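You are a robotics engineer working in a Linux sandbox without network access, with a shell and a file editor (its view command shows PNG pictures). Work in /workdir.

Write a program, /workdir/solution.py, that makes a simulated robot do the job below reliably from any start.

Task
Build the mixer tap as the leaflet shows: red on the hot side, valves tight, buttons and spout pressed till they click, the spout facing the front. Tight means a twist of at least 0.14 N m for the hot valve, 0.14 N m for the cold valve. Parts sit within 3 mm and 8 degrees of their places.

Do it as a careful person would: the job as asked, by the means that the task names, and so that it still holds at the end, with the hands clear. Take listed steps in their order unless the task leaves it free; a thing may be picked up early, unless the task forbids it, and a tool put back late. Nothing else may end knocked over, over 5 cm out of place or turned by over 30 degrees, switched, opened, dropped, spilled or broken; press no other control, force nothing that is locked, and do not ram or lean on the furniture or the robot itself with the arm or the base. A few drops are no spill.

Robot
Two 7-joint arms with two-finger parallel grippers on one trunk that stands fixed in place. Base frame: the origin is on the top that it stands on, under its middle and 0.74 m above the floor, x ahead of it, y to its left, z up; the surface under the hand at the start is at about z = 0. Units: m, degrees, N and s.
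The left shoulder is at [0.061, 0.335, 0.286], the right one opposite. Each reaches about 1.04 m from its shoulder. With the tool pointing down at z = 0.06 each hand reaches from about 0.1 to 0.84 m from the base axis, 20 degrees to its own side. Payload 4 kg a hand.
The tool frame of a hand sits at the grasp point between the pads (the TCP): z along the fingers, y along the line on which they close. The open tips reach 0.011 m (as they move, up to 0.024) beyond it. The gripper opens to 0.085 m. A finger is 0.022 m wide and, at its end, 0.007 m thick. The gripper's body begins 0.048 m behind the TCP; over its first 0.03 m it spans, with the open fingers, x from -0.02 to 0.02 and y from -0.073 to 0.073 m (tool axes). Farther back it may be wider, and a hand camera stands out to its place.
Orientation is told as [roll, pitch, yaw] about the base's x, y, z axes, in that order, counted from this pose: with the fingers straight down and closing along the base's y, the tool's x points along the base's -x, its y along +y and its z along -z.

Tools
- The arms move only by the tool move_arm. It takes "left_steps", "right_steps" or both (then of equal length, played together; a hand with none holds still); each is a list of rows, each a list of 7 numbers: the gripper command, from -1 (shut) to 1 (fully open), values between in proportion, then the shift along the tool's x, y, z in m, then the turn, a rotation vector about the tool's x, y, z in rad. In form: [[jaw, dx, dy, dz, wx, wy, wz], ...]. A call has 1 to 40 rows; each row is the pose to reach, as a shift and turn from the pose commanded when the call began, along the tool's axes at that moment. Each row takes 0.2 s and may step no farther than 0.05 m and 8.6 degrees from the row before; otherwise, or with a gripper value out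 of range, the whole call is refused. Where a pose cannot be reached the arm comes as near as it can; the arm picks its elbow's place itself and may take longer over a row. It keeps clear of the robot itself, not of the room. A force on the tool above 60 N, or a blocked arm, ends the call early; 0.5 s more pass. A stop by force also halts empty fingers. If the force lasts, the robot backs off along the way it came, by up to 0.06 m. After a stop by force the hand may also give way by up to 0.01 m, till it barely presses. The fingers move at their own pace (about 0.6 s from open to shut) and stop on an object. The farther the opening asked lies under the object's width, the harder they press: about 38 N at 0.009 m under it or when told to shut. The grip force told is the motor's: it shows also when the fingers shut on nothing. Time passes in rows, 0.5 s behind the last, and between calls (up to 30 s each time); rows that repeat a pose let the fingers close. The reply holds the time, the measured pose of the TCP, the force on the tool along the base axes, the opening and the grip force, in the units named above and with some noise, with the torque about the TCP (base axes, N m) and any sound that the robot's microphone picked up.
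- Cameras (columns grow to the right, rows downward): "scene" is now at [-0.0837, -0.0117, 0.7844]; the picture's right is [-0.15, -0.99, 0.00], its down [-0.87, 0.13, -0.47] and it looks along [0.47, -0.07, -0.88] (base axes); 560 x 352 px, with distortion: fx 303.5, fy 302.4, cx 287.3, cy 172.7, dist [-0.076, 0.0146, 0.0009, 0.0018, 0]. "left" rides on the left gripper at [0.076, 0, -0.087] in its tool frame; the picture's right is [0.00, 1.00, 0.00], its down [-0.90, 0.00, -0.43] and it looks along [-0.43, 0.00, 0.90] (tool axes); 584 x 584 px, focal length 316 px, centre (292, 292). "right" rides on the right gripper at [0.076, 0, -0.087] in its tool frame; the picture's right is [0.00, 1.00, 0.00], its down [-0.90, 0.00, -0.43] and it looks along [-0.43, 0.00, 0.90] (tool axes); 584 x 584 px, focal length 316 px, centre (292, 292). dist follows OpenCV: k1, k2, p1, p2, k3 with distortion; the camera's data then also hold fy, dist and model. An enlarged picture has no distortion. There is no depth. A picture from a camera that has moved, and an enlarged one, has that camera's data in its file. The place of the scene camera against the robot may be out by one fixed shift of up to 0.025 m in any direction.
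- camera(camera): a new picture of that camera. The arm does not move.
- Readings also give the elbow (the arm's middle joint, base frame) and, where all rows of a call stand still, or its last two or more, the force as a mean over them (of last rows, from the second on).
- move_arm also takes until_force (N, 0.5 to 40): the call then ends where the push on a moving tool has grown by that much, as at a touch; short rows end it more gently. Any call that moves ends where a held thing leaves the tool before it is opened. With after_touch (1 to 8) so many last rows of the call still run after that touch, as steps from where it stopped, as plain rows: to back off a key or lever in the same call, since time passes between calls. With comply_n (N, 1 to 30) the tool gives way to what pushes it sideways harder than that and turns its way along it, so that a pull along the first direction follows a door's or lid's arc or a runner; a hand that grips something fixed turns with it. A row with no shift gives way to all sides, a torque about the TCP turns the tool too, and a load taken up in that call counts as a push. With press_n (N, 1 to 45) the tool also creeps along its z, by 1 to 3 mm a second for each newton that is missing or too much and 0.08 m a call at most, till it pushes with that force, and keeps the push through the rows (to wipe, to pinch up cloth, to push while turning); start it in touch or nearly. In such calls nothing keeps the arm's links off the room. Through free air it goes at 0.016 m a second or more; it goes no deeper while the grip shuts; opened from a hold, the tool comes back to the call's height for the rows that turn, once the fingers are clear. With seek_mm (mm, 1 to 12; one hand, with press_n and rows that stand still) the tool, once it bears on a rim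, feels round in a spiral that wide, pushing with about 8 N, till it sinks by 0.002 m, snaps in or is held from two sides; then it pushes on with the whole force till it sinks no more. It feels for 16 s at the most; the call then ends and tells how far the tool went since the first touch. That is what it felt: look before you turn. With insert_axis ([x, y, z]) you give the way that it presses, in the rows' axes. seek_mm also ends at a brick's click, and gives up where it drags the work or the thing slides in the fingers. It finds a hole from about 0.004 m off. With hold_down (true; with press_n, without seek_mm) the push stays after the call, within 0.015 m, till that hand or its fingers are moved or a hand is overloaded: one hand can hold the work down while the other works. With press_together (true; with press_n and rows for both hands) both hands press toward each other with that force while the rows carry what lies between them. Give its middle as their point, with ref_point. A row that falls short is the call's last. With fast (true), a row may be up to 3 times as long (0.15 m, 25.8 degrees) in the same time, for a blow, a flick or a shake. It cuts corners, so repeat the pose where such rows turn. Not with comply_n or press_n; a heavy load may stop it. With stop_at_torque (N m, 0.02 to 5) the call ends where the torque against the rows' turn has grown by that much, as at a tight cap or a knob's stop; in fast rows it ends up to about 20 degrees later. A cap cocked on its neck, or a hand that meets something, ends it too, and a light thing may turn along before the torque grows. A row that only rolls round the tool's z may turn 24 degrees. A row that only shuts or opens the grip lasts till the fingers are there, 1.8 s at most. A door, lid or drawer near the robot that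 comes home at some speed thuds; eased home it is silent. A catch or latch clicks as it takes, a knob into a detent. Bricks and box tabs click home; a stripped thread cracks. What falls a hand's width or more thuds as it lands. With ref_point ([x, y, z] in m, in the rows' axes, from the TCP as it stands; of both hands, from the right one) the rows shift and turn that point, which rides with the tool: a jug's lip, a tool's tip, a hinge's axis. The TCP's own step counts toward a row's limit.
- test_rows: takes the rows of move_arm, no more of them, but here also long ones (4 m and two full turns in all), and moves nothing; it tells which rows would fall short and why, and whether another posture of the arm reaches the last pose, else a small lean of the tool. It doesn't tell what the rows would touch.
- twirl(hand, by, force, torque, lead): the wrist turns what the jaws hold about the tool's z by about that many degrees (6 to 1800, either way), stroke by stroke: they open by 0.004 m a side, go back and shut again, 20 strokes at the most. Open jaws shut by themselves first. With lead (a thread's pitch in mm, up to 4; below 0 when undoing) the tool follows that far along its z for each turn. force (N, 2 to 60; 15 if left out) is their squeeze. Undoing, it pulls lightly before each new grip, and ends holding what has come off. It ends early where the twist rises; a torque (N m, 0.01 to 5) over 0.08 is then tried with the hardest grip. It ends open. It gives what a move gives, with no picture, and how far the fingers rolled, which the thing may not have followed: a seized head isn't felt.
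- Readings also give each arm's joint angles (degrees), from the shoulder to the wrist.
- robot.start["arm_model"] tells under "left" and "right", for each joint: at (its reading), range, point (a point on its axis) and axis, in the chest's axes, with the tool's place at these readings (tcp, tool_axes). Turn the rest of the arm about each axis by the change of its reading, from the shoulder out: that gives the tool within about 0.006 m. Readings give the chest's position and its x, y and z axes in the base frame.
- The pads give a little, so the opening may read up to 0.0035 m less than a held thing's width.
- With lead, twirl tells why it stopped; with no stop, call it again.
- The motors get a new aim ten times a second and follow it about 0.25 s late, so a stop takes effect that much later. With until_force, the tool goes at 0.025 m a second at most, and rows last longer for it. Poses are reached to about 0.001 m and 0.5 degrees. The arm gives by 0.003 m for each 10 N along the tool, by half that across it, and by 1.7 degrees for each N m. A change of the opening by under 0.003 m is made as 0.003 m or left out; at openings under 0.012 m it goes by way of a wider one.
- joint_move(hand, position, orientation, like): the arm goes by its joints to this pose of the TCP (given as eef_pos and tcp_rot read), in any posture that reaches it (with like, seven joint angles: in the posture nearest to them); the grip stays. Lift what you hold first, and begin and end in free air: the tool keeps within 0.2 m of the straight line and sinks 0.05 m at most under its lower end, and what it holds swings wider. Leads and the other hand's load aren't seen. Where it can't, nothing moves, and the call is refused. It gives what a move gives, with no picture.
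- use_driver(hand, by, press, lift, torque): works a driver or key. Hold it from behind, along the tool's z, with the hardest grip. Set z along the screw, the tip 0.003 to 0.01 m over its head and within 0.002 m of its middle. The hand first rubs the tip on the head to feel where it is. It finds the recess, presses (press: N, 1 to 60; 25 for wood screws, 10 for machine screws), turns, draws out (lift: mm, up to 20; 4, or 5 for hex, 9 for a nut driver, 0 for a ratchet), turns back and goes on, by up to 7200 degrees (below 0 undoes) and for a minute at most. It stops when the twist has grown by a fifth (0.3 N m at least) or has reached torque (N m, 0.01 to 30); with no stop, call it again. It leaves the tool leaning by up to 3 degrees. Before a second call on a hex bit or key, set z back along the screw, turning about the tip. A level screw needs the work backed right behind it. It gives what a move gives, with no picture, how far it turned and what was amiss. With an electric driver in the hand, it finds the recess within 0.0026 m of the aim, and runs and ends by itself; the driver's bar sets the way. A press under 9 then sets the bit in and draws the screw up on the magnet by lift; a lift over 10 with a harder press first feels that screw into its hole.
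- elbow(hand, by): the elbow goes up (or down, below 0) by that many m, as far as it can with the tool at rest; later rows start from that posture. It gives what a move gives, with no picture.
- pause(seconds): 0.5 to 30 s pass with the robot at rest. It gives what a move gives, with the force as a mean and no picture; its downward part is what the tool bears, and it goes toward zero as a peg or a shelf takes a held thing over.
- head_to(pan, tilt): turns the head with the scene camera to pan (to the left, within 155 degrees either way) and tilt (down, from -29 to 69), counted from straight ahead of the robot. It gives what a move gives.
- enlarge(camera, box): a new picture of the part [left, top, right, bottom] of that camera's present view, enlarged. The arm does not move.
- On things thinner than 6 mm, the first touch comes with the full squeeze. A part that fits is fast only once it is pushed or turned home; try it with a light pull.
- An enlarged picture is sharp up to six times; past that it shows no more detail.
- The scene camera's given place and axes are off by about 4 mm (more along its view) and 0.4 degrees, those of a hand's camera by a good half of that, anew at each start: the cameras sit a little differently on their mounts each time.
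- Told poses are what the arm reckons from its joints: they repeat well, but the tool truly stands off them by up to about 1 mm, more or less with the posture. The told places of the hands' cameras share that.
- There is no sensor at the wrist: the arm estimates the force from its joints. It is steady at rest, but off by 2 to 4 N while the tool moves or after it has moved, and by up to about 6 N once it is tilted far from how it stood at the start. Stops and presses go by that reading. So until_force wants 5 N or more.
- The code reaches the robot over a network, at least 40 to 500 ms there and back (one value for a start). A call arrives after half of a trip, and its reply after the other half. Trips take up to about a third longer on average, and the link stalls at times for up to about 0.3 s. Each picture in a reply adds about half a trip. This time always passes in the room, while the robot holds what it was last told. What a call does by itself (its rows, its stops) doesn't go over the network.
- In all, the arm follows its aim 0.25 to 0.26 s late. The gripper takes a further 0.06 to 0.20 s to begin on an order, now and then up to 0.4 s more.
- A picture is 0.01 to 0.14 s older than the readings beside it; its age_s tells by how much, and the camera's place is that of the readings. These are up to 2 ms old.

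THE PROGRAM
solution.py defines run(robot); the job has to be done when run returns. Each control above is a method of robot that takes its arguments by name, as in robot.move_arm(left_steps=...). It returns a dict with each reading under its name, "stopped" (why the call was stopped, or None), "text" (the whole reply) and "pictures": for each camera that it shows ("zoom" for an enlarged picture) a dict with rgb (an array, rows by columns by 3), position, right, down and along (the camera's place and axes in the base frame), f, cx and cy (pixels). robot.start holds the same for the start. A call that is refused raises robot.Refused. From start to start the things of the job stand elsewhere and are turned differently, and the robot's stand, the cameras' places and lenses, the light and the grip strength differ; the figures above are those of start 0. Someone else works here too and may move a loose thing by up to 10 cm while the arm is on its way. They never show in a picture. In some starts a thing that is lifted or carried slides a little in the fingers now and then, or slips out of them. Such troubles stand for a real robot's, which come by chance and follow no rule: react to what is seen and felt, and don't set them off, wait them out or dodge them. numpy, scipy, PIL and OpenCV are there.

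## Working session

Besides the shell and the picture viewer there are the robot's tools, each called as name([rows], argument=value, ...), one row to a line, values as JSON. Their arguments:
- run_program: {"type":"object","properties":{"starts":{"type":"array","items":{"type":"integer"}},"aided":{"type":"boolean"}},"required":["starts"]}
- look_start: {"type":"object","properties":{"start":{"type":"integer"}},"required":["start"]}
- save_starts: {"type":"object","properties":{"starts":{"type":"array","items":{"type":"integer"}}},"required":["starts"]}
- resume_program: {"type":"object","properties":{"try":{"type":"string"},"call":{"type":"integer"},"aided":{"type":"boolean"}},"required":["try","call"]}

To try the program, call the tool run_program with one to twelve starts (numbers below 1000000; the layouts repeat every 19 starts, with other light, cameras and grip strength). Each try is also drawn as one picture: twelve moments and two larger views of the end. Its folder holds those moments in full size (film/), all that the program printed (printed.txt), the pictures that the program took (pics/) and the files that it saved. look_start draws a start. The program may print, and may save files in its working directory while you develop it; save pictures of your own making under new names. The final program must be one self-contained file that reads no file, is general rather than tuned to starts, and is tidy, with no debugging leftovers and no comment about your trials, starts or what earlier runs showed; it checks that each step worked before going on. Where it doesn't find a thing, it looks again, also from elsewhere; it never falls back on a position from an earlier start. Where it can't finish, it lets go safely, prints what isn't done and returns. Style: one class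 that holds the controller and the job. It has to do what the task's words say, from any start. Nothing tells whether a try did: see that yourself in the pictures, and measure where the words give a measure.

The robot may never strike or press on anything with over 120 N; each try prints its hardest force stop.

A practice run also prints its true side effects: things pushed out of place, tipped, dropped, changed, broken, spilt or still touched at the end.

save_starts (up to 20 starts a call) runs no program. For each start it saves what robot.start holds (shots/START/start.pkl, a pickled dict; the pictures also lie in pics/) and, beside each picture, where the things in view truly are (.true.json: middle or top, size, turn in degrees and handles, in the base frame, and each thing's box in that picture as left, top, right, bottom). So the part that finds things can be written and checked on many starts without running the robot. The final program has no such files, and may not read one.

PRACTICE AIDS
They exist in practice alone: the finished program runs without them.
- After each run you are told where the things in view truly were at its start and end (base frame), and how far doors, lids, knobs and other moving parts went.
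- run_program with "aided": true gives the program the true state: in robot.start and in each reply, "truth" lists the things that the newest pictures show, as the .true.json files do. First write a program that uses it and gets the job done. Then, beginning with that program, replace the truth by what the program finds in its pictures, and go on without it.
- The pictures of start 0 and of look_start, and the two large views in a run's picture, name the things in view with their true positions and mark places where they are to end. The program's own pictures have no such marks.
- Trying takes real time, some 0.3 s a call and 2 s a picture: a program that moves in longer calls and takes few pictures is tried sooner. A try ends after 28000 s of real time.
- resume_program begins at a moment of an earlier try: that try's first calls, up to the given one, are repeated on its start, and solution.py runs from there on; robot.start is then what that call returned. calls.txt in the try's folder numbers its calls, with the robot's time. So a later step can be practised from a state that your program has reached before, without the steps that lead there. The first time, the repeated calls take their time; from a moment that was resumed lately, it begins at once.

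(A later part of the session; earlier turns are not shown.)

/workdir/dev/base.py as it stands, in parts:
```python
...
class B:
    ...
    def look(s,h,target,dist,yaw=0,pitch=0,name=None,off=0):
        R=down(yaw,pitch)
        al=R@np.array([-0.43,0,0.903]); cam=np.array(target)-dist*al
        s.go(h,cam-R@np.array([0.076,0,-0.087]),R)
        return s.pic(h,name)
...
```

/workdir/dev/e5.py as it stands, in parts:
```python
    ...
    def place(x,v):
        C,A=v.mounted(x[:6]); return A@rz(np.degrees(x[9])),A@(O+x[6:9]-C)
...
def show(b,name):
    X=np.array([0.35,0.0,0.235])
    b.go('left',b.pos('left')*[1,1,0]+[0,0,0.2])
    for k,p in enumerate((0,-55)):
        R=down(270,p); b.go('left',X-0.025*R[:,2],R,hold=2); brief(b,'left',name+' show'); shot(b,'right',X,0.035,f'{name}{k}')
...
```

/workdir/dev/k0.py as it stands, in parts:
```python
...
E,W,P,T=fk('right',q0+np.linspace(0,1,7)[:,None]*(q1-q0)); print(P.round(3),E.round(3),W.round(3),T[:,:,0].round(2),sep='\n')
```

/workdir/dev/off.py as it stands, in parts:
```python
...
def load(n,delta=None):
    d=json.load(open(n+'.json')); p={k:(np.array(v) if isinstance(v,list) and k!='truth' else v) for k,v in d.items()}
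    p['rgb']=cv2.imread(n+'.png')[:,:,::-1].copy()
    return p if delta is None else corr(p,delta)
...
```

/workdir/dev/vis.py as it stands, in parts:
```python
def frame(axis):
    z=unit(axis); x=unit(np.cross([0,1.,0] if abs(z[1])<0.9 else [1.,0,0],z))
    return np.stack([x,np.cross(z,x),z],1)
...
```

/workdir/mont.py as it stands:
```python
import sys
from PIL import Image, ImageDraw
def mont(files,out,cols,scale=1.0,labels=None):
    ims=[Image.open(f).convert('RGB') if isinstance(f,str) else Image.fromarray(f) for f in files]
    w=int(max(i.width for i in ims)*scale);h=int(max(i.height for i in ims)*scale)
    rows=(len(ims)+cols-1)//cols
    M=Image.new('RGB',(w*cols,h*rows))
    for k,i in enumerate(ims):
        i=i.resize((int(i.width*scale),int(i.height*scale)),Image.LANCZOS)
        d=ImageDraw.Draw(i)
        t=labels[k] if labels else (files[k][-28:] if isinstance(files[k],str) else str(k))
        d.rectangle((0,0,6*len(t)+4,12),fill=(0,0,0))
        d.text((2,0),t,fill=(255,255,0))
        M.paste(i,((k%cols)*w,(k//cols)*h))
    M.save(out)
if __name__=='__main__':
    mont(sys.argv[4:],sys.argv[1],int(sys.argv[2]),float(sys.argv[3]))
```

```bash
mkdir -p /workdir/src && cd /workdir && cat > src/p1.py <<'E'
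"""Builds the mixer tap that the leaflet shows.

Parts are found by fitting their drawn edges to the pictures, taken with a grasp that is planned
for wherever they lie, and put home by sight and touch. Each one is looked at again before the
next step begins.

Poses are 4 x 4 matrices. Lengths are in m and angles in degrees; the drawings of parts are in mm.
A RuntimeError stands for a setback from which a step may start over.
"""
from itertools import product
from types import SimpleNamespace as Record

import cv2
import numpy as np
from numpy.linalg import inv, norm
from scipy import ndimage
from scipy.spatial.transform import Rotation


# ---------------------------------------------------------------------------------- geometry

def unit(v):
    return v / (norm(v, axis=-1, keepdims=True) + 1e-12)


def shift(x=0.0, y=0.0, z=0.0):
    pose = np.eye(4)
    pose[:3, 3] = x, y, z
    return pose


def turn(axis, degrees):
    """The rotation, or the array of rotations, about the axis 'x', 'y' or 'z'."""
    angle = np.radians(degrees)
    i, j = {'x': (1, 2), 'y': (2, 0), 'z': (0, 1)}[axis]
    pose = np.zeros(np.shape(angle) + (4, 4)) + np.eye(4)
    pose[..., i, i] = pose[..., j, j] = np.cos(angle)
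    pose[..., j, i], pose[..., i, j] = np.sin(angle), -np.sin(angle)
    return pose


def as_pose(step):
    """The pose of a shift and a rotation vector (rad)."""
    pose = shift(*step[:3])
    pose[:3, :3] = cv2.Rodrigues(np.array(step[3:6], float))[0]
    return pose


def as_step(pose):
    return np.r_[pose[:3, 3], Rotation.from_matrix(pose[:3, :3]).as_rotvec()]


def apart(a, b):
    """The distance and the angle between two poses."""
    step = as_step(inv(a) @ b)
    return norm(step[:3]), np.degrees(norm(step[3:]))


def moved(pose, points):
    return points @ np.swapaxes(pose[..., :3, :3], -1, -2) + pose[..., None, :3, 3]


def tilt_of(pose):
    return np.degrees(np.arccos(np.clip(pose[..., 2, 2], -1, 1)))


def wrapped(degrees, period=360):
    return (degrees + period / 2) % period - period / 2


def cylinder_gaps(points, cylinders):
    """Distances from points to the nearest of some cylinders, each a row of end, end, radius."""
    middle, span = (cylinders[:, :3] + cylinders[:, 3:6]) / 2, cylinders[:, 3:6] - cylinders[:, :3]
    axis = unit(span)
    along = points @ axis.T - (middle * axis).sum(1)
    square = (points ** 2).sum(-1)[..., None] - 2 * points @ middle.T + (middle ** 2).sum(1)
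    side = np.sqrt(np.maximum(square - along ** 2, 0)) - cylinders[:, 6]
    end = abs(along) - norm(span, axis=1) / 2
    outside = np.hypot(np.maximum(side, 0), np.maximum(end, 0))
    return (outside + np.minimum(np.maximum(side, end), 0)).min(-1, initial=1.0)


def moved_cylinders(pose, cylinders):
    return np.c_[moved(pose, cylinders[:, :3]), moved(pose, cylinders[:, 3:6]), cylinders[:, 6]]


# --------------------------------------------------------------------------------- the robot

HANDS = {'left': 1, 'right': -1}
DOWN = turn('y', 180)
SHOULDER, UPPER_ARM, FOREARM, WRIST_TO_TCP = np.array([0.06, 0.33, 0.285]), 0.4208, 0.3143, 0.3095
JOINT_LOW = np.array([-160, -115, -160, 20, -160, -108, -163])
JOINT_HIGH = np.array([160, 115, 160, 139, 160, 108, 163])
SWIVELS = np.array([0, -15, 15, -32, 32, -55, 55])
FULLY_OPEN = 0.085
HAND_CAMERA = shift(0.0764, 0, -0.0868) @ turn('y', -25.42) @ turn('z', 90)
TRUNK = np.array([[0, 0, 0, -0.05, 0, 0.85, 0.07],
                  [0.06, 0.33, 0, 0.06, 0.33, 0.34, 0.06],
                  [0.06, -0.33, 0, 0.06, -0.33, 0.34, 0.06]])


def mirrored(hand, pose):
    """The right arm is the mirror image of the left one."""
    mirror = np.diag([1.0, HANDS[hand], 1.0, 1.0])
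    return mirror @ pose @ mirror


def links(hand, joints):
    """The poses of shoulder, elbow, wrist and tool at these joint angles."""
    j = np.moveaxis(joints, -1, 0)
    shoulder = shift(*SHOULDER) @ turn('z', -j[0]) @ turn('y', j[1]) @ turn('z', j[2])
    elbow = shoulder @ shift(z=UPPER_ARM) @ turn('y', j[3])
    wrist = elbow @ shift(z=FOREARM) @ turn('z', j[4]) @ turn('y', j[5]) @ turn('z', j[6] + 180)
    return [mirrored(hand, link) for link in (shoulder, elbow, wrist, wrist @ shift(z=WRIST_TO_TCP))]


def zyz_angles(pose):
    return np.stack([np.degrees(np.arctan2(pose[..., 1, 2], pose[..., 0, 2])), tilt_of(pose),
                     np.degrees(np.arctan2(pose[..., 2, 1], -pose[..., 2, 0]))], -1)


def postures(hand, tools):
    """For each tool pose, the joint angles of several postures and their strain (inf: no reach)."""
    tools = mirrored(hand, tools)[:, None]
    x, y, z = np.moveaxis(tools[..., :3, 3] - WRIST_TO_TCP * tools[..., :3, 2] - SHOULDER, -1, 0)
    cosine = (x * x + y * y + z * z - UPPER_ARM ** 2 - FOREARM ** 2) / (2 * UPPER_ARM * FOREARM)
    bend = np.arccos(np.clip(cosine, -1, 1))
    lead = np.arctan2(FOREARM * np.sin(bend), UPPER_ARM + FOREARM * np.cos(bend))
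    upper = (turn('z', np.degrees(np.arctan2(y, x))) @ turn('y', np.degrees(np.arctan2(np.hypot(x, y), z)))
             @ turn('z', SWIVELS) @ turn('y', -np.degrees(lead)))
    bend = np.degrees(bend) + 0 * SWIVELS
    shoulder = zyz_angles(upper)
    shoulder = np.where(abs(shoulder[..., 2:]) > 90, shoulder * [1, -1, 1] + [180, 0, 180], shoulder)
    wrist = zyz_angles(np.swapaxes(upper @ turn('y', bend), -1, -2) @ tools) - [0, 0, 180]
    joints = np.concatenate([shoulder * [-1, 1, 1], bend[..., None], wrist], -1)
    joints = wrapped(np.concatenate([joints, joints * [1, 1, 1, 1, 1, -1, 1] + [0, 0, 0, 0, 180, 0, 180]], 1))
    room = np.minimum(joints - JOINT_LOW, JOINT_HIGH - joints)
    strain = (0.4 * abs(np.tile(SWIVELS, 2)) + np.maximum([20, 20, 20, 5, 50, 15, 20] - room, 0).sum(-1)
              + 2 * np.maximum(18 - abs(joints[..., 5]), 0))
    return joints, np.where(room.min(-1) > 0, strain, np.inf)


def arm_spheres(hand, joints):
    """Spheres (centres, radii) round the upper arm and the forearm."""
    shoulder, elbow = links(hand, joints)[:2]
    marks = np.outer([0.5, 0.75, 1], [0, 0, 1])
    return np.concatenate([moved(shoulder, marks * UPPER_ARM), moved(elbow, marks * FOREARM)], -2), 0.075


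def tip_reach(opening):
    """How far the fingertips stand beyond the TCP."""
    return 0.011 + (np.sqrt(0.057 ** 2 - (opening / 2 - 0.0049) ** 2) - 0.0428) * 13 / 14


def hand_spheres(opening, fingers=True):
    """Spheres (centres, radii) that make up the hand, in the tool frame."""
    half, tip = 500 * opening, 1000 * tip_reach(opening)
    balls = [(0, 0, -z, 50) for z in (180, 220, 265, 310)] + [(0, 0, -105, 43), (0, 0, -140, 45)]
    balls += [(0, y, -68, 21) for y in (-22, 0, 22)] + [(55, y, -145, 27) for y in (-25, 0, 25)]
    balls += [(78, 0, -95, 24), (48, 0, -110, 24), (-40, 0, -90, 22)]
    for x, side in product((-7, 7), (-1, 1)):
        balls += [(x, side * (48 + half / 4), -62, 16), (x, side * (34 + half * 0.6), -44, 13),
                  (x, side * (half + 16), tip - 50, 12)]
    if fingers:
        for x, side in product((-1, 0, 1), (-1, 1)):
            balls += [(11 * x, side * (half + y), tip, 0) for y in (0, 7)]
            balls += [((11 - r) * x, side * (half + r), tip - back, r)
                      for back, r in ((4, 3.5), (11, 4), (19, 5), (28, 6.5), (38, 8.5))]
    balls = np.array(balls) / 1000
    return balls[:, :3], balls[:, 3]


def behind_fingers(points, opening):
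    """Which of these points, in the hand camera's frame, the fingers hide."""
    half, tip = opening / 2, tip_reach(opening)
    eye = HAND_CAMERA[:3, 3]
    rays = points @ HAND_CAMERA[:3, :3].T + 1e-9
    rays[:, 1] = abs(rays[:, 1])
    hidden = np.zeros(len(points), bool)
    for low, high in (((-0.012, half - 0.0005, tip - 0.04), (0.012, half + 0.011, tip + 0.001)),
                      ((-0.021, half - 0.004, -0.07), (0.021, half + 0.035, tip - 0.036)),
                      ((-0.021, -0.001, -0.1), (0.021, 0.075, -0.046))):
        a, b = (low - eye) / rays, (high - eye) / rays
        hidden |= np.minimum(a, b).max(1) < np.minimum(np.maximum(a, b).min(1), 1.02)
    return hidden

E
cat > src/p2.py <<'E'

# ------------------------------------------------------------------------------------- sight

def make_view(rgb, focal, centre, camera, opening=None):
    """A picture without distortion. The opening is that of the fingers in a hand's picture."""
    return Record(rgb=rgb, focal=focal, centre=np.array(centre), camera=camera, opening=opening, fields={})


def pixels(view, seen):
    """The pixels of points that are given in the camera's frame."""
    return view.centre + view.focal * seen[..., :2] / np.maximum(seen[..., 2:], 1e-3)


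def project(view, points):
    return pixels(view, (points - view.camera[:3, 3]) @ view.camera[:3, :3])


def at_height(view, pixel, z):
    """The points at height z that these pixels show."""
    ray = (pixel - view.centre) / view.focal @ view.camera[:3, :2].T + view.camera[:3, 2]
    return view.camera[:3, 3] + ray * (z - view.camera[2, 3]) / np.minimum(ray[..., 2:], -1e-3)


def magnification(view, point):
    """Pixels per metre at a point."""
    return view.focal / ((point - view.camera[:3, 3]) @ view.camera[:3, 2])


def sample(image, pixel):
    count = pixel.size // 2
    grid = np.zeros((count // 1024 * 1024 + 1024, 2), np.float32)
    grid[:count] = pixel.reshape(-1, 2) - 0.5
    values = cv2.remap(image, grid.reshape(-1, 1024, 2), None, cv2.INTER_LINEAR)
    return values.reshape(len(grid), -1)[:count].reshape(*pixel.shape[:-1], -1)


def cropped(view, point, radius, cell):
    """The part of a view round a point, with pixels no finer than cell."""
    scale, size = magnification(view, point), np.array(view.rgb.shape[1::-1])
    middle, shrink = project(view, point), min(1, 1 / (cell * scale))
    low = np.clip(middle - 1.25 * radius * scale, 0, size - 40).astype(int)
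    high = np.clip(middle + 1.25 * radius * scale, low + 40, size).astype(int)
    rgb = cv2.resize(view.rgb[low[1]:high[1], low[0]:high[0]], None, fx=shrink, fy=shrink,
                     interpolation=cv2.INTER_AREA)
    return make_view(rgb, view.focal * shrink, (view.centre - low) * shrink, view.camera, view.opening)


def stitched(tiles):
    """One view out of several enlarged ones that were taken from the same place."""
    focal, size = tiles[0].focal, np.array(tiles[0].rgb.shape[1::-1])
    low = np.min([-t.centre / t.focal for t in tiles], 0) * focal
    high = np.max([(size - t.centre) / t.focal for t in tiles], 0) * focal
    width, height = (int(n) for n in high - low)
    total = np.zeros((height, width, 4), np.float32)
    for tile in tiles:
        feather = np.outer(*(np.bartlett(n + 2)[1:-1] ** 2 for n in tile.rgb.shape[:2]))[..., None]
        scale = focal / tile.focal
        warp = np.c_[scale * np.eye(2), (0.5 - tile.centre) * scale - low - 0.5]
        total += cv2.warpAffine(np.dstack([tile.rgb * feather, feather]).astype(np.float32), warp, (width, height))
    rgb = (total[..., :3] / np.maximum(total[..., 3:], 1e-20)).round().astype(np.uint8)
    return make_view(rgb, focal, -low, tiles[0].camera, tiles[0].opening)


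def edge_field(view, blur=0.0):
    """The edges of a view as vectors of twice their angle, about 1 long whatever their contrast."""
    if 'sharp' not in view.fields:
        image = cv2.GaussianBlur(16 * np.sqrt(view.rgb.astype(np.float32) + 4), (0, 0), 0.8)
        gx, gy = cv2.Scharr(image, -1, 1, 0) / 32, cv2.Scharr(image, -1, 0, 1) / 32
        xx, yy, xy = (np.einsum('ijk,ijk->ij', a, b) for a, b in ((gx, gx), (gy, gy), (gx, gy)))
        energy = xx + yy
        level = cv2.GaussianBlur(energy, (0, 0), 2.0) + 0.3 * energy + 3 * np.median(energy[::3, ::3]) + 1
        view.fields['sharp'] = np.dstack([(xx - yy) / level, 2 * xy / level])
    octave = round(2 * np.log2(max(blur, 0.5)))
    if octave <= -2:
        return view.fields['sharp']
    if octave not in view.fields:
        gain = np.float32(np.sqrt(1 + 2.0 ** octave))
        view.fields[octave] = cv2.GaussianBlur(view.fields['sharp'], (0, 0), 2 ** (octave / 2)) * gain
    return view.fields[octave]


def doubled(normals):
    return np.c_[normals[:, 0] ** 2 - normals[:, 1] ** 2, 2 * normals[:, 0] * normals[:, 1]]


VOXEL = 0.0005


def make_shape(pieces, loops=(), gap=0.002):
    """The edges of a thing made of turned pieces, and of closed loops of straight edges.

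    A piece is a profile and its pose. The profile's corners run anticlockwise; each is radius and
    height in mm, then optionally the weight of its rim and that of the outline of the next side.
    """
    rims, sides, hull, profiles = [], [], [], []
    for corners, pose in pieces:
        table = np.array([(corner + (1, 1))[:4] for corner in corners], float)
        profile = table[:, :2] / 1000
        runs = np.roll(profile, -1, 0) - profile
        normals = unit(runs[:, ::-1] * [1, -1])
        origin, (x, y, z) = pose[:3, 3], pose[:3, :3].T
        profiles.append((profile, origin, z))
        for i, (radius, height) in enumerate(profile):
            angles = np.linspace(0, 2 * np.pi, max(12, int(2 * np.pi * radius / gap)), endpoint=False)[:, None]
            out = np.cos(angles) * x + np.sin(angles) * y
            hull.append(origin + radius * out + height * z)
            if radius > 0 and table[i, 2] > 0:
                bisector = unit(normals[i] + normals[i - 1])
                rims.append(np.c_[hull[-1], np.cross(z, out), bisector[0] * out + bisector[1] * z,
                                  np.full(len(out), table[i, 2])])
            count = int(norm(runs[i]) / gap + 0.4)
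            if normals[i, 0] > 0.1 and table[i, 3] > 0:
                sides += [np.r_[profile[i] + runs[i] * (k + 0.5) / count, normals[i], table[i, 3], origin, x, y, z]
                          for k in range(count)]
    for loop in loops:
        loop = np.array(loop) / 1000
        for a, b in zip(loop, np.roll(loop, -1, 0)):
            rims.append([np.r_[p, unit(b - a), 0, 0, 1, 1] for p in np.linspace(a, b, int(norm(b - a) / gap / 2))])
    hull = np.concatenate(hull)
    low = hull.min(0) - 0.002
    solid = np.zeros(((hull.max(0) + 0.002 - low) / VOXEL).astype(int) + 1, bool)
    for profile, origin, axis in profiles:
        fill_turned(solid, low, profile, origin, axis)
    return Record(rims=np.concatenate(rims), sides=np.reshape(sides, (-1, 17)), low=low, solid=solid,
                  hull=hull[::max(1, len(hull) // 150)], middle=(hull.min(0) + hull.max(0)) / 2, sketches={})


def fill_turned(solid, low, profile, origin, axis):
    """Marks the voxels that lie inside one turned piece."""
    (radius, top), bottom = profile.max(0), profile[:, 1].min() - 0.001
    section = np.zeros((int((top - bottom) * 1e4) + 20, int(radius * 1e4) + 20), np.uint8)
    cv2.fillPoly(section, [np.round((profile - [0, bottom]) * 1e4).astype(np.int32)], 1)
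    ends, pad = origin + np.outer([bottom, top], axis), radius * np.sqrt(1.0001 - axis ** 2)
    first = np.maximum((ends.min(0) - pad - low) / VOXEL, 0).astype(int)
    last = np.minimum((ends.max(0) + pad - low) / VOXEL + 1, solid.shape).astype(int)
    grid = np.ix_(*[(low[k] + (np.arange(first[k], last[k]) + 0.5) * VOXEL - origin[k]).astype(np.float32)
                    for k in range(3)])
    z = sum(g * np.float32(a) for g, a in zip(grid, axis))
    r = np.sqrt(np.maximum(sum(g * g for g in grid) - z * z, 0))
    solid[tuple(map(slice, first, last))] |= section[
        np.clip(((z - np.float32(bottom)) * 1e4).astype(np.int16), 0, len(section) - 1),
        np.minimum((r * 1e4).astype(np.int16), section.shape[1] - 1)] > 0


def self_hidden(shape, points, eye):
    steps = np.arange(0.0005, 0.06, 0.0012)[:, None]
    cells = (((points - shape.low)[:, None] + unit(eye - points)[:, None] * steps) / VOXEL).astype(np.int32)
    return shape.solid.ravel()[np.ravel_multi_index(np.moveaxis(cells, -1, 0), shape.solid.shape, 'clip')].any(1)


def edges_from(shape, eye):
    """The rims and outlines that an eye sees: rows of point, tangent, outward normal and weight."""
    r, height, out, up, weight = shape.sides[:, :5].T[..., None]
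    origin, x, y, z = np.split(shape.sides[:, 5:], 4, 1)
    ex, ey, ez = (((eye - origin) * axis).sum(1, keepdims=True) for axis in (x, y, z))
    cosine = (out * r - up * (ez - height)) / (out * np.hypot(ex, ey) + 1e-9)
    edges = [shape.rims]
    for side in (1, -1):
        angle = np.arctan2(ey, ex) + side * np.arccos(np.clip(cosine, -1, 1))
        e = np.cos(angle) * x + np.sin(angle) * y
        rows = np.c_[origin + r * e + height * z, out * z - up * e, out * e + up * z, weight]
        edges.append(rows[abs(cosine[:, 0]) < 0.97])
    edges = np.concatenate(edges)
    return edges[~self_hidden(shape, edges[:, :3] + 0.0006 * edges[:, 6:9], eye)]


def sketch_from(shape, eye):
    """A thinned-out edges_from that is kept for all eyes in about that direction."""
    key = (*np.round(6 * unit(eye - shape.middle)), norm(eye) < 0.45)
    if key not in shape.sketches:
        edges = edges_from(shape, shape.middle + unit(np.array(key[:3])) * (0.2 if key[3] else 0.8))
        shape.sketches[key] = edges[::len(edges) // 130 + 1].astype(np.float32)
    return shape.sketches[key]


def outline(shape, view, seen_pose, edges_of=edges_from):
    """Where the edges of a shape, posed in the camera's frame, fall in a view."""
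    rotation, position = seen_pose[:3, :3], seen_pose[:3, 3]
    edges = edges_of(shape, -position @ rotation)
    seen = edges[:, :3] @ rotation.T + position
    pixel, scale = pixels(view, seen), view.focal / seen[:, 2]
    tangent = 1e4 * (pixels(view, seen + 1e-4 * edges[:, 3:6] @ rotation.T) - pixel)
    length = np.hypot(*tangent.T) + 1e-9
    weight = edges[:, 9] * np.minimum(length / scale, 1)
    keep = (pixel > 3).all(1) & (pixel < np.array(view.rgb.shape[1::-1]) - 3).all(1) & (weight > 0.05)
    if view.opening is not None:
        keep &= ~behind_fingers(seen, view.opening)
    return Record(points=edges[keep, :3], pixel=pixel[keep], weight=weight[keep], scale=scale[keep],
                  normal=(tangent[:, ::-1] * [1, -1] / length[:, None])[keep], total=weight.sum())


def support(shape, view, seen_pose):
    """How well a view bears out the edges of a posed shape: 0 by chance, near 1 at best."""
    line = outline(shape, view, seen_pose)
    if len(line.pixel) < 12:
        return 0.0
    found = sample(edge_field(view, 0.0002 * line.scale.mean()), line.pixel)
    agreement = np.minimum((found * doubled(line.normal)).sum(1), 1)
    return float(agreement @ line.weight / max(line.weight.sum(), 0.5 * line.total))


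def align(shape, views, seen_pose, spread, widths):
    """The numbers x with which seen_pose(x, view) lays the shape's edges best on those of the views.

    spread tells how far each number may lie from 0; widths (mm) narrow the search round by round.
    """
    spread = np.asarray(spread, float)
    x, steps = np.zeros(len(spread)), np.linspace(-3, 3, 31)
    for width in np.array(widths) / 1000:
        slopes, profiles, weights = [], [], []
        for view in views:
            line = outline(shape, view, seen_pose(x, view))
            if len(line.pixel) < 8:
                continue
            nudged = pixels(view, moved(np.array([seen_pose(x + d, view) for d in 1e-5 * np.eye(len(x))]), line.points))
            slopes.append((((nudged - line.pixel) * line.normal).sum(2) * 1e5 / line.scale / width).T)
            across = line.pixel[:, None] + (line.normal * line.scale[:, None] * width)[:, None] * steps[:, None]
            found = sample(edge_field(view, 0.15 * width * line.scale.mean()), across)
            profiles.append(np.maximum((found * doubled(line.normal)[:, None]).sum(2), 0) ** 2)
            weights.append(line.weight)
        if not slopes:
            break
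        slopes, profiles, weights = map(np.concatenate, (slopes, profiles, weights))
        change = np.zeros(len(x))
        for sigma in (1.2, 1, 0.8, 0.7, 0.6, 0.5, 0.45, 0.4, 0.4, 0.4):
            votes = profiles * np.exp(-0.5 * ((steps - (slopes @ change)[:, None]) / sigma) ** 2)
            mass = votes.sum(1)
            pull = slopes.T * (0.1 * weights * mass / (mass + 0.3) / sigma ** 2)
            change = np.linalg.solve(pull @ slopes + np.diag(spread ** -2),
                                     pull @ (votes @ steps / (mass + 1e-9)) - x / spread ** 2)
        x = x + change
    return x


def fit(shape, views, pose, spread, widths=(2, 1.2, 0.7, 0.35), axes=np.eye(4)):
    """Refines a pose; spread is that of its shift and its turn (rad) along the given axes.

    Gives the pose and its support in each view.
    """
    pivot = axes.copy()
    pivot[:3, 3] = moved(pose, shape.middle)[0]
    local = inv(pivot) @ pose
    seen_pivot = {id(view): inv(view.camera) @ pivot for view in views}
    x = align(shape, views, lambda x, view: seen_pivot[id(view)] @ as_pose(x) @ local, spread, widths)
    pose = pivot @ as_pose(x) @ local
    return pose, [support(shape, view, inv(view.camera) @ pose) for view in views]


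def slide_over(shape, view, poses, reach):
    """Slides each pose over a view by up to reach. Gives the best place of each and its score."""
    middles = moved(poses, shape.middle)[:, 0]
    span = 2 * int(reach * magnification(view, middles[0]) / 2 + 1)
    field = np.pad(edge_field(view, 1.4), ((span, span), (span, span), (0, 0)))
    flat, stride = field.view(np.complex64).ravel(), field.shape[1]
    slides = np.mgrid[-span:span + 1:2, -span:span + 1:2].reshape(2, -1).T
    poses, scores = poses.copy(), np.zeros(len(poses))
    for i, seen_pose in enumerate(inv(view.camera) @ poses):
        line = outline(shape, view, seen_pose, sketch_from)
        cells = (line.pixel.astype(int) + span) @ [1, stride]
        pattern = (doubled(line.normal) @ [1, -1j] * line.weight).astype(np.complex64)
        match = (pattern @ flat[cells[:, None] + slides @ [1, stride]]).real
        scores[i] = match.max() / max(line.weight.sum(), 0.7 * line.total)
        poses[i, :3, 3] += at_height(view, project(view, middles[i]) + slides[match.argmax()], middles[i, 2]) - middles[i]
    return poses, scores


def busy_spots(view, z):
    """Places at height z where edges of many directions crowd, the busiest first."""
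    scale = magnification(view, at_height(view, np.array(view.rgb.shape[1::-1]) / 2, z))
    field = edge_field(view)
    smooth = cv2.GaussianBlur(np.dstack([field, norm(field, axis=2)]), (0, 0), 0.009 * scale)
    crowd = smooth[..., 2] - norm(smooth[..., :2], axis=2)
    peaks = (crowd == ndimage.maximum_filter(crowd, int(0.02 * scale))) & (crowd > 1.3 * np.median(crowd))
    return at_height(view, np.argwhere(peaks)[np.argsort(-crowd[peaks]), ::-1] + 0.5, z)


def hue_at(view, points):
    """'red', 'blue' or None, as most of these points look."""
    if len(points) < 3:
        return None
    red, green, blue = np.log(sample(view.rgb, project(view, points)) + 8.0).T
    if np.median(red - green) > 0.42:
        return 'red'
    return 'blue' if np.median(blue - green) > 0.3 else None


def is_wood(rgb):
    """Tells the warm table top from the board, the paper and the walls."""
    warmth = np.log(rgb[..., 0] + 8.0) - np.log(rgb[..., 2] + 8.0)
    return warmth > np.percentile(warmth, 90) - 0.35

E
python3 mont.py v/a.png 4 0.75 runs/002_start0/l_{washerz,valvez,buttonz,coverz,handlez,body_hotz,body_midz,spoutz}.png; ls runs/005_start8 | tr '\n' ' '
```

```text
button0.json button0.png button1.json button1.png buttond.json buttond.png buttonh.json buttonh.png buttonp.json buttonp.png calleft0.json calleft0.png calleft1.json calleft1.png calleft2.json calleft2.png calleft3.json calleft3.png calls.txt coverh.json coverh.png coverp.json coverp.png film film.png handle0.json handle0.png handle1.json handle1.png handleh.json handleh.png handlep.json handlep.png pics printed.txt ring0.json ring0.png ring1.json ring1.png ringh.json ringh.png ringp.json ringp.png solution.py spouta.json spouta.png spouth.json spouth.png spouto.json spouto.png spoutp.json spoutp.png spouts.json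 spouts.png valveh.json valveh.png valvep.json valvep.png washerh.json washerh.png washerp.json washerp.png 
```

View /workdir/v/a.png

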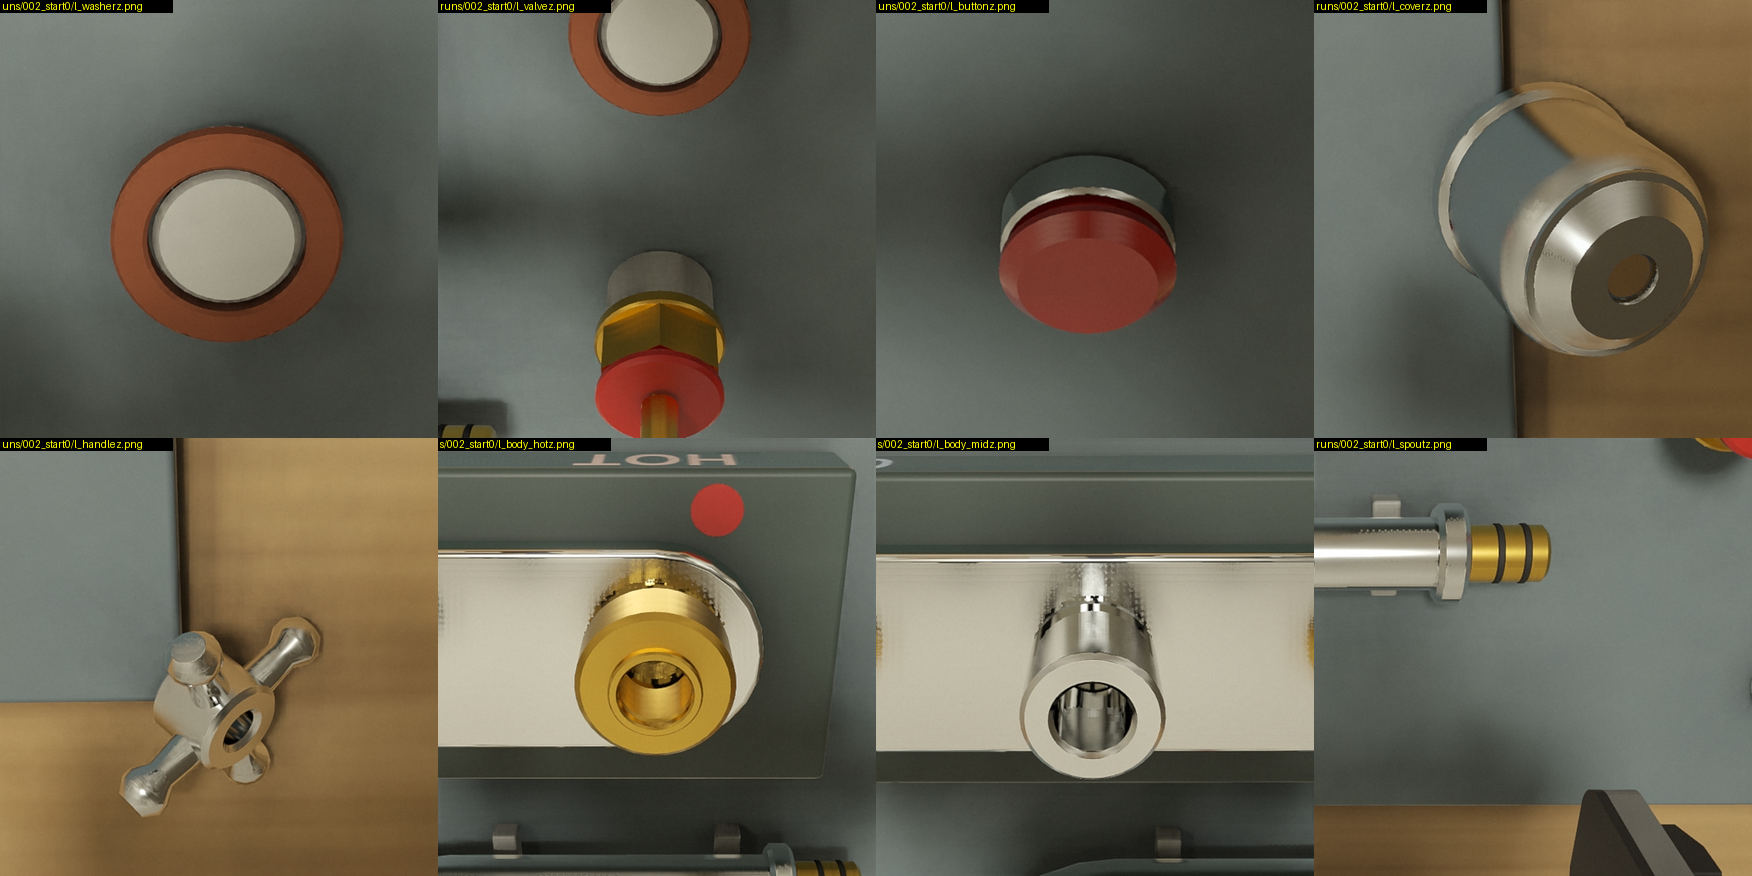

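```bash
cd /workdir && grep -h "left the tool" -r runs/004_start5/printed.txt | cut -c1-300; python3 - <<'E'
import pickle,numpy as np
exec(open('/workdir/src/p1.py').read())
np.set_printoptions(precision=4,suppress=True,linewidth=200)
for s in (0,3,4,7,12):
    st=pickle.load(open(f'shots/{s}/start.pkl','rb'))
    for h in HANDS:
        T=shift(*st[h+'_eef_pos']); T[:3,:3]=Rotation.from_euler('xyz',st[h+'_tcp_rot'],degrees=True).as_matrix(); T=T@DOWN
        p=st['pictures'][h]; C=np.eye(4); C[:3]=np.c_[p['right'],p['down'],p['along'],p['position']]
        q=np.array(st[h+'_joint angles'])
        J,S=postures(h,T[None])
        print(s,h,as_step(inv(T@HAND_CAMERA)@C),p['f'],p['cx'],p['cy'],p['rgb'].shape,'dist' in p,np.array(apart(links(h,q)[3],T)),q, max(apart(links(h,j)[3],T)[0] for j in J[0])<1e-6)
    p=st['pictures']['scene']; print(p['f'],p['rgb'].shape,p['position'],st['head pan, tilt'])
E
```

```text
washer show left t 43.1 [0.3084, 0.1513, 0.2195] [-0.1, 0.0, 148.4] F [0.0, 0.2, -1.9] M [0.0, 0.13, 0.12] op 0.0229 0.1 stop stopped in row 8 (left hand): the held thing left the tool; the commanded pose is now the measured one J [31.2, 6.3, -4.9, 117.6, 0.8, 56.1, -4.9]
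      ['heard: thud', 'stopped in row 8 (left hand): the held thing left the tool; the commanded pose is now the measured one']
0 left [ 0.0005 -0.0003  0.0004  0.0003 -0.0006  0.0001] 316.5 292.0 292.0 (584, 584, 3) False [0.0067 0.1315] [ 15.1  35.2 -26.9  58.3  15.   89.5 142.3] True
0 right [ 0.0005  0.     -0.0001 -0.0003 -0.0004 -0.0008] 316.5 292.0 292.0 (584, 584, 3) False [0.0145 0.1037] [113.3 -31.6  67.4 101.   29.   92.1 132. ] True
303.5 (352, 560, 3) [-0.0837 -0.0117  0.7844] [-8.7, 61.7]
3 left [ 0.0007  0.0014  0.0013 -0.0007 -0.0015 -0.0005] 316.5 292.0 292.0 (584, 584, 3) False [0.0168 0.1045] [-34.3  29.8 -82.   95.6  29.8  81.2 128.4] True
3 right [-0.0002  0.0016  0.0005 -0.0013 -0.0006 -0.0001] 316.5 292.0 292.0 (584, 584, 3) False [0.0121 0.0928] [-19.8  32.3 -56.7  85.4  27.3  77.1 141. ] True
294.9 (352, 560, 3) [-0.0882  0.01    0.7805] [7.9, 64.6]
4 left [ 0.0008  0.0003  0.0004 -0.0007  0.0009  0.0012] 316.5 292.0 292.0 (584, 584, 3) False [0.0029 0.0837] [ 29.7  23.8  -7.9  64.7   3.1  91.7 143.1] True
4 right [ 0.0007  0.0009 -0.0001 -0.0003  0.001   0.0008] 316.5 292.0 292.0 (584, 584, 3) False [0.0145 0.0788] [-128.4  -41.7  -73.3   97.1  -39.9   95.6 -124.5] True
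240.9 (352, 560, 3) [-0.0746 -0.027   0.7967] [-17.5, 53.2]
7 left [ 0.0003 -0.0008  0.0004 -0.001   0.0002 -0.0001] 316.5 292.0 292.0 (584, 584, 3) False [0.017  0.0513] [-38.7  27.  -86.5  88.9  26.9  89.4 132.3] True
7 right [ 0.0003  0.0002  0.0002 -0.0017 -0.     -0.0002] 316.5 292.0 292.0 (584, 584, 3) False [0.0087 0.0331] [ -5.7  19.9 -40.3  95.   13.7  70.1 142.4] True
292.9 (352, 560, 3) [-0.0815  0.0307  0.791 ] [21.4, 57.0]
12 left [ 0.0006  0.0009  0.001  -0.0006 -0.0014 -0.    ] 316.5 292.0 292.0 (584, 584, 3) False [0.0078 0.0527] [ 23.3  32.5 -33.3  57.2  17.2  94.6 129.1] True
12 right [ 0.0004  0.0015  0.0001 -0.0004 -0.0006  0.0011] 316.5 292.0 292.0 (584, 584, 3) False [0.0151 0.0923] [107.1 -37.7  74.  101.5  36.   90.4 143.2] True
276.2 (352, 560, 3) [-0.084  -0.0187  0.7854] [-13.8, 60.9]
```

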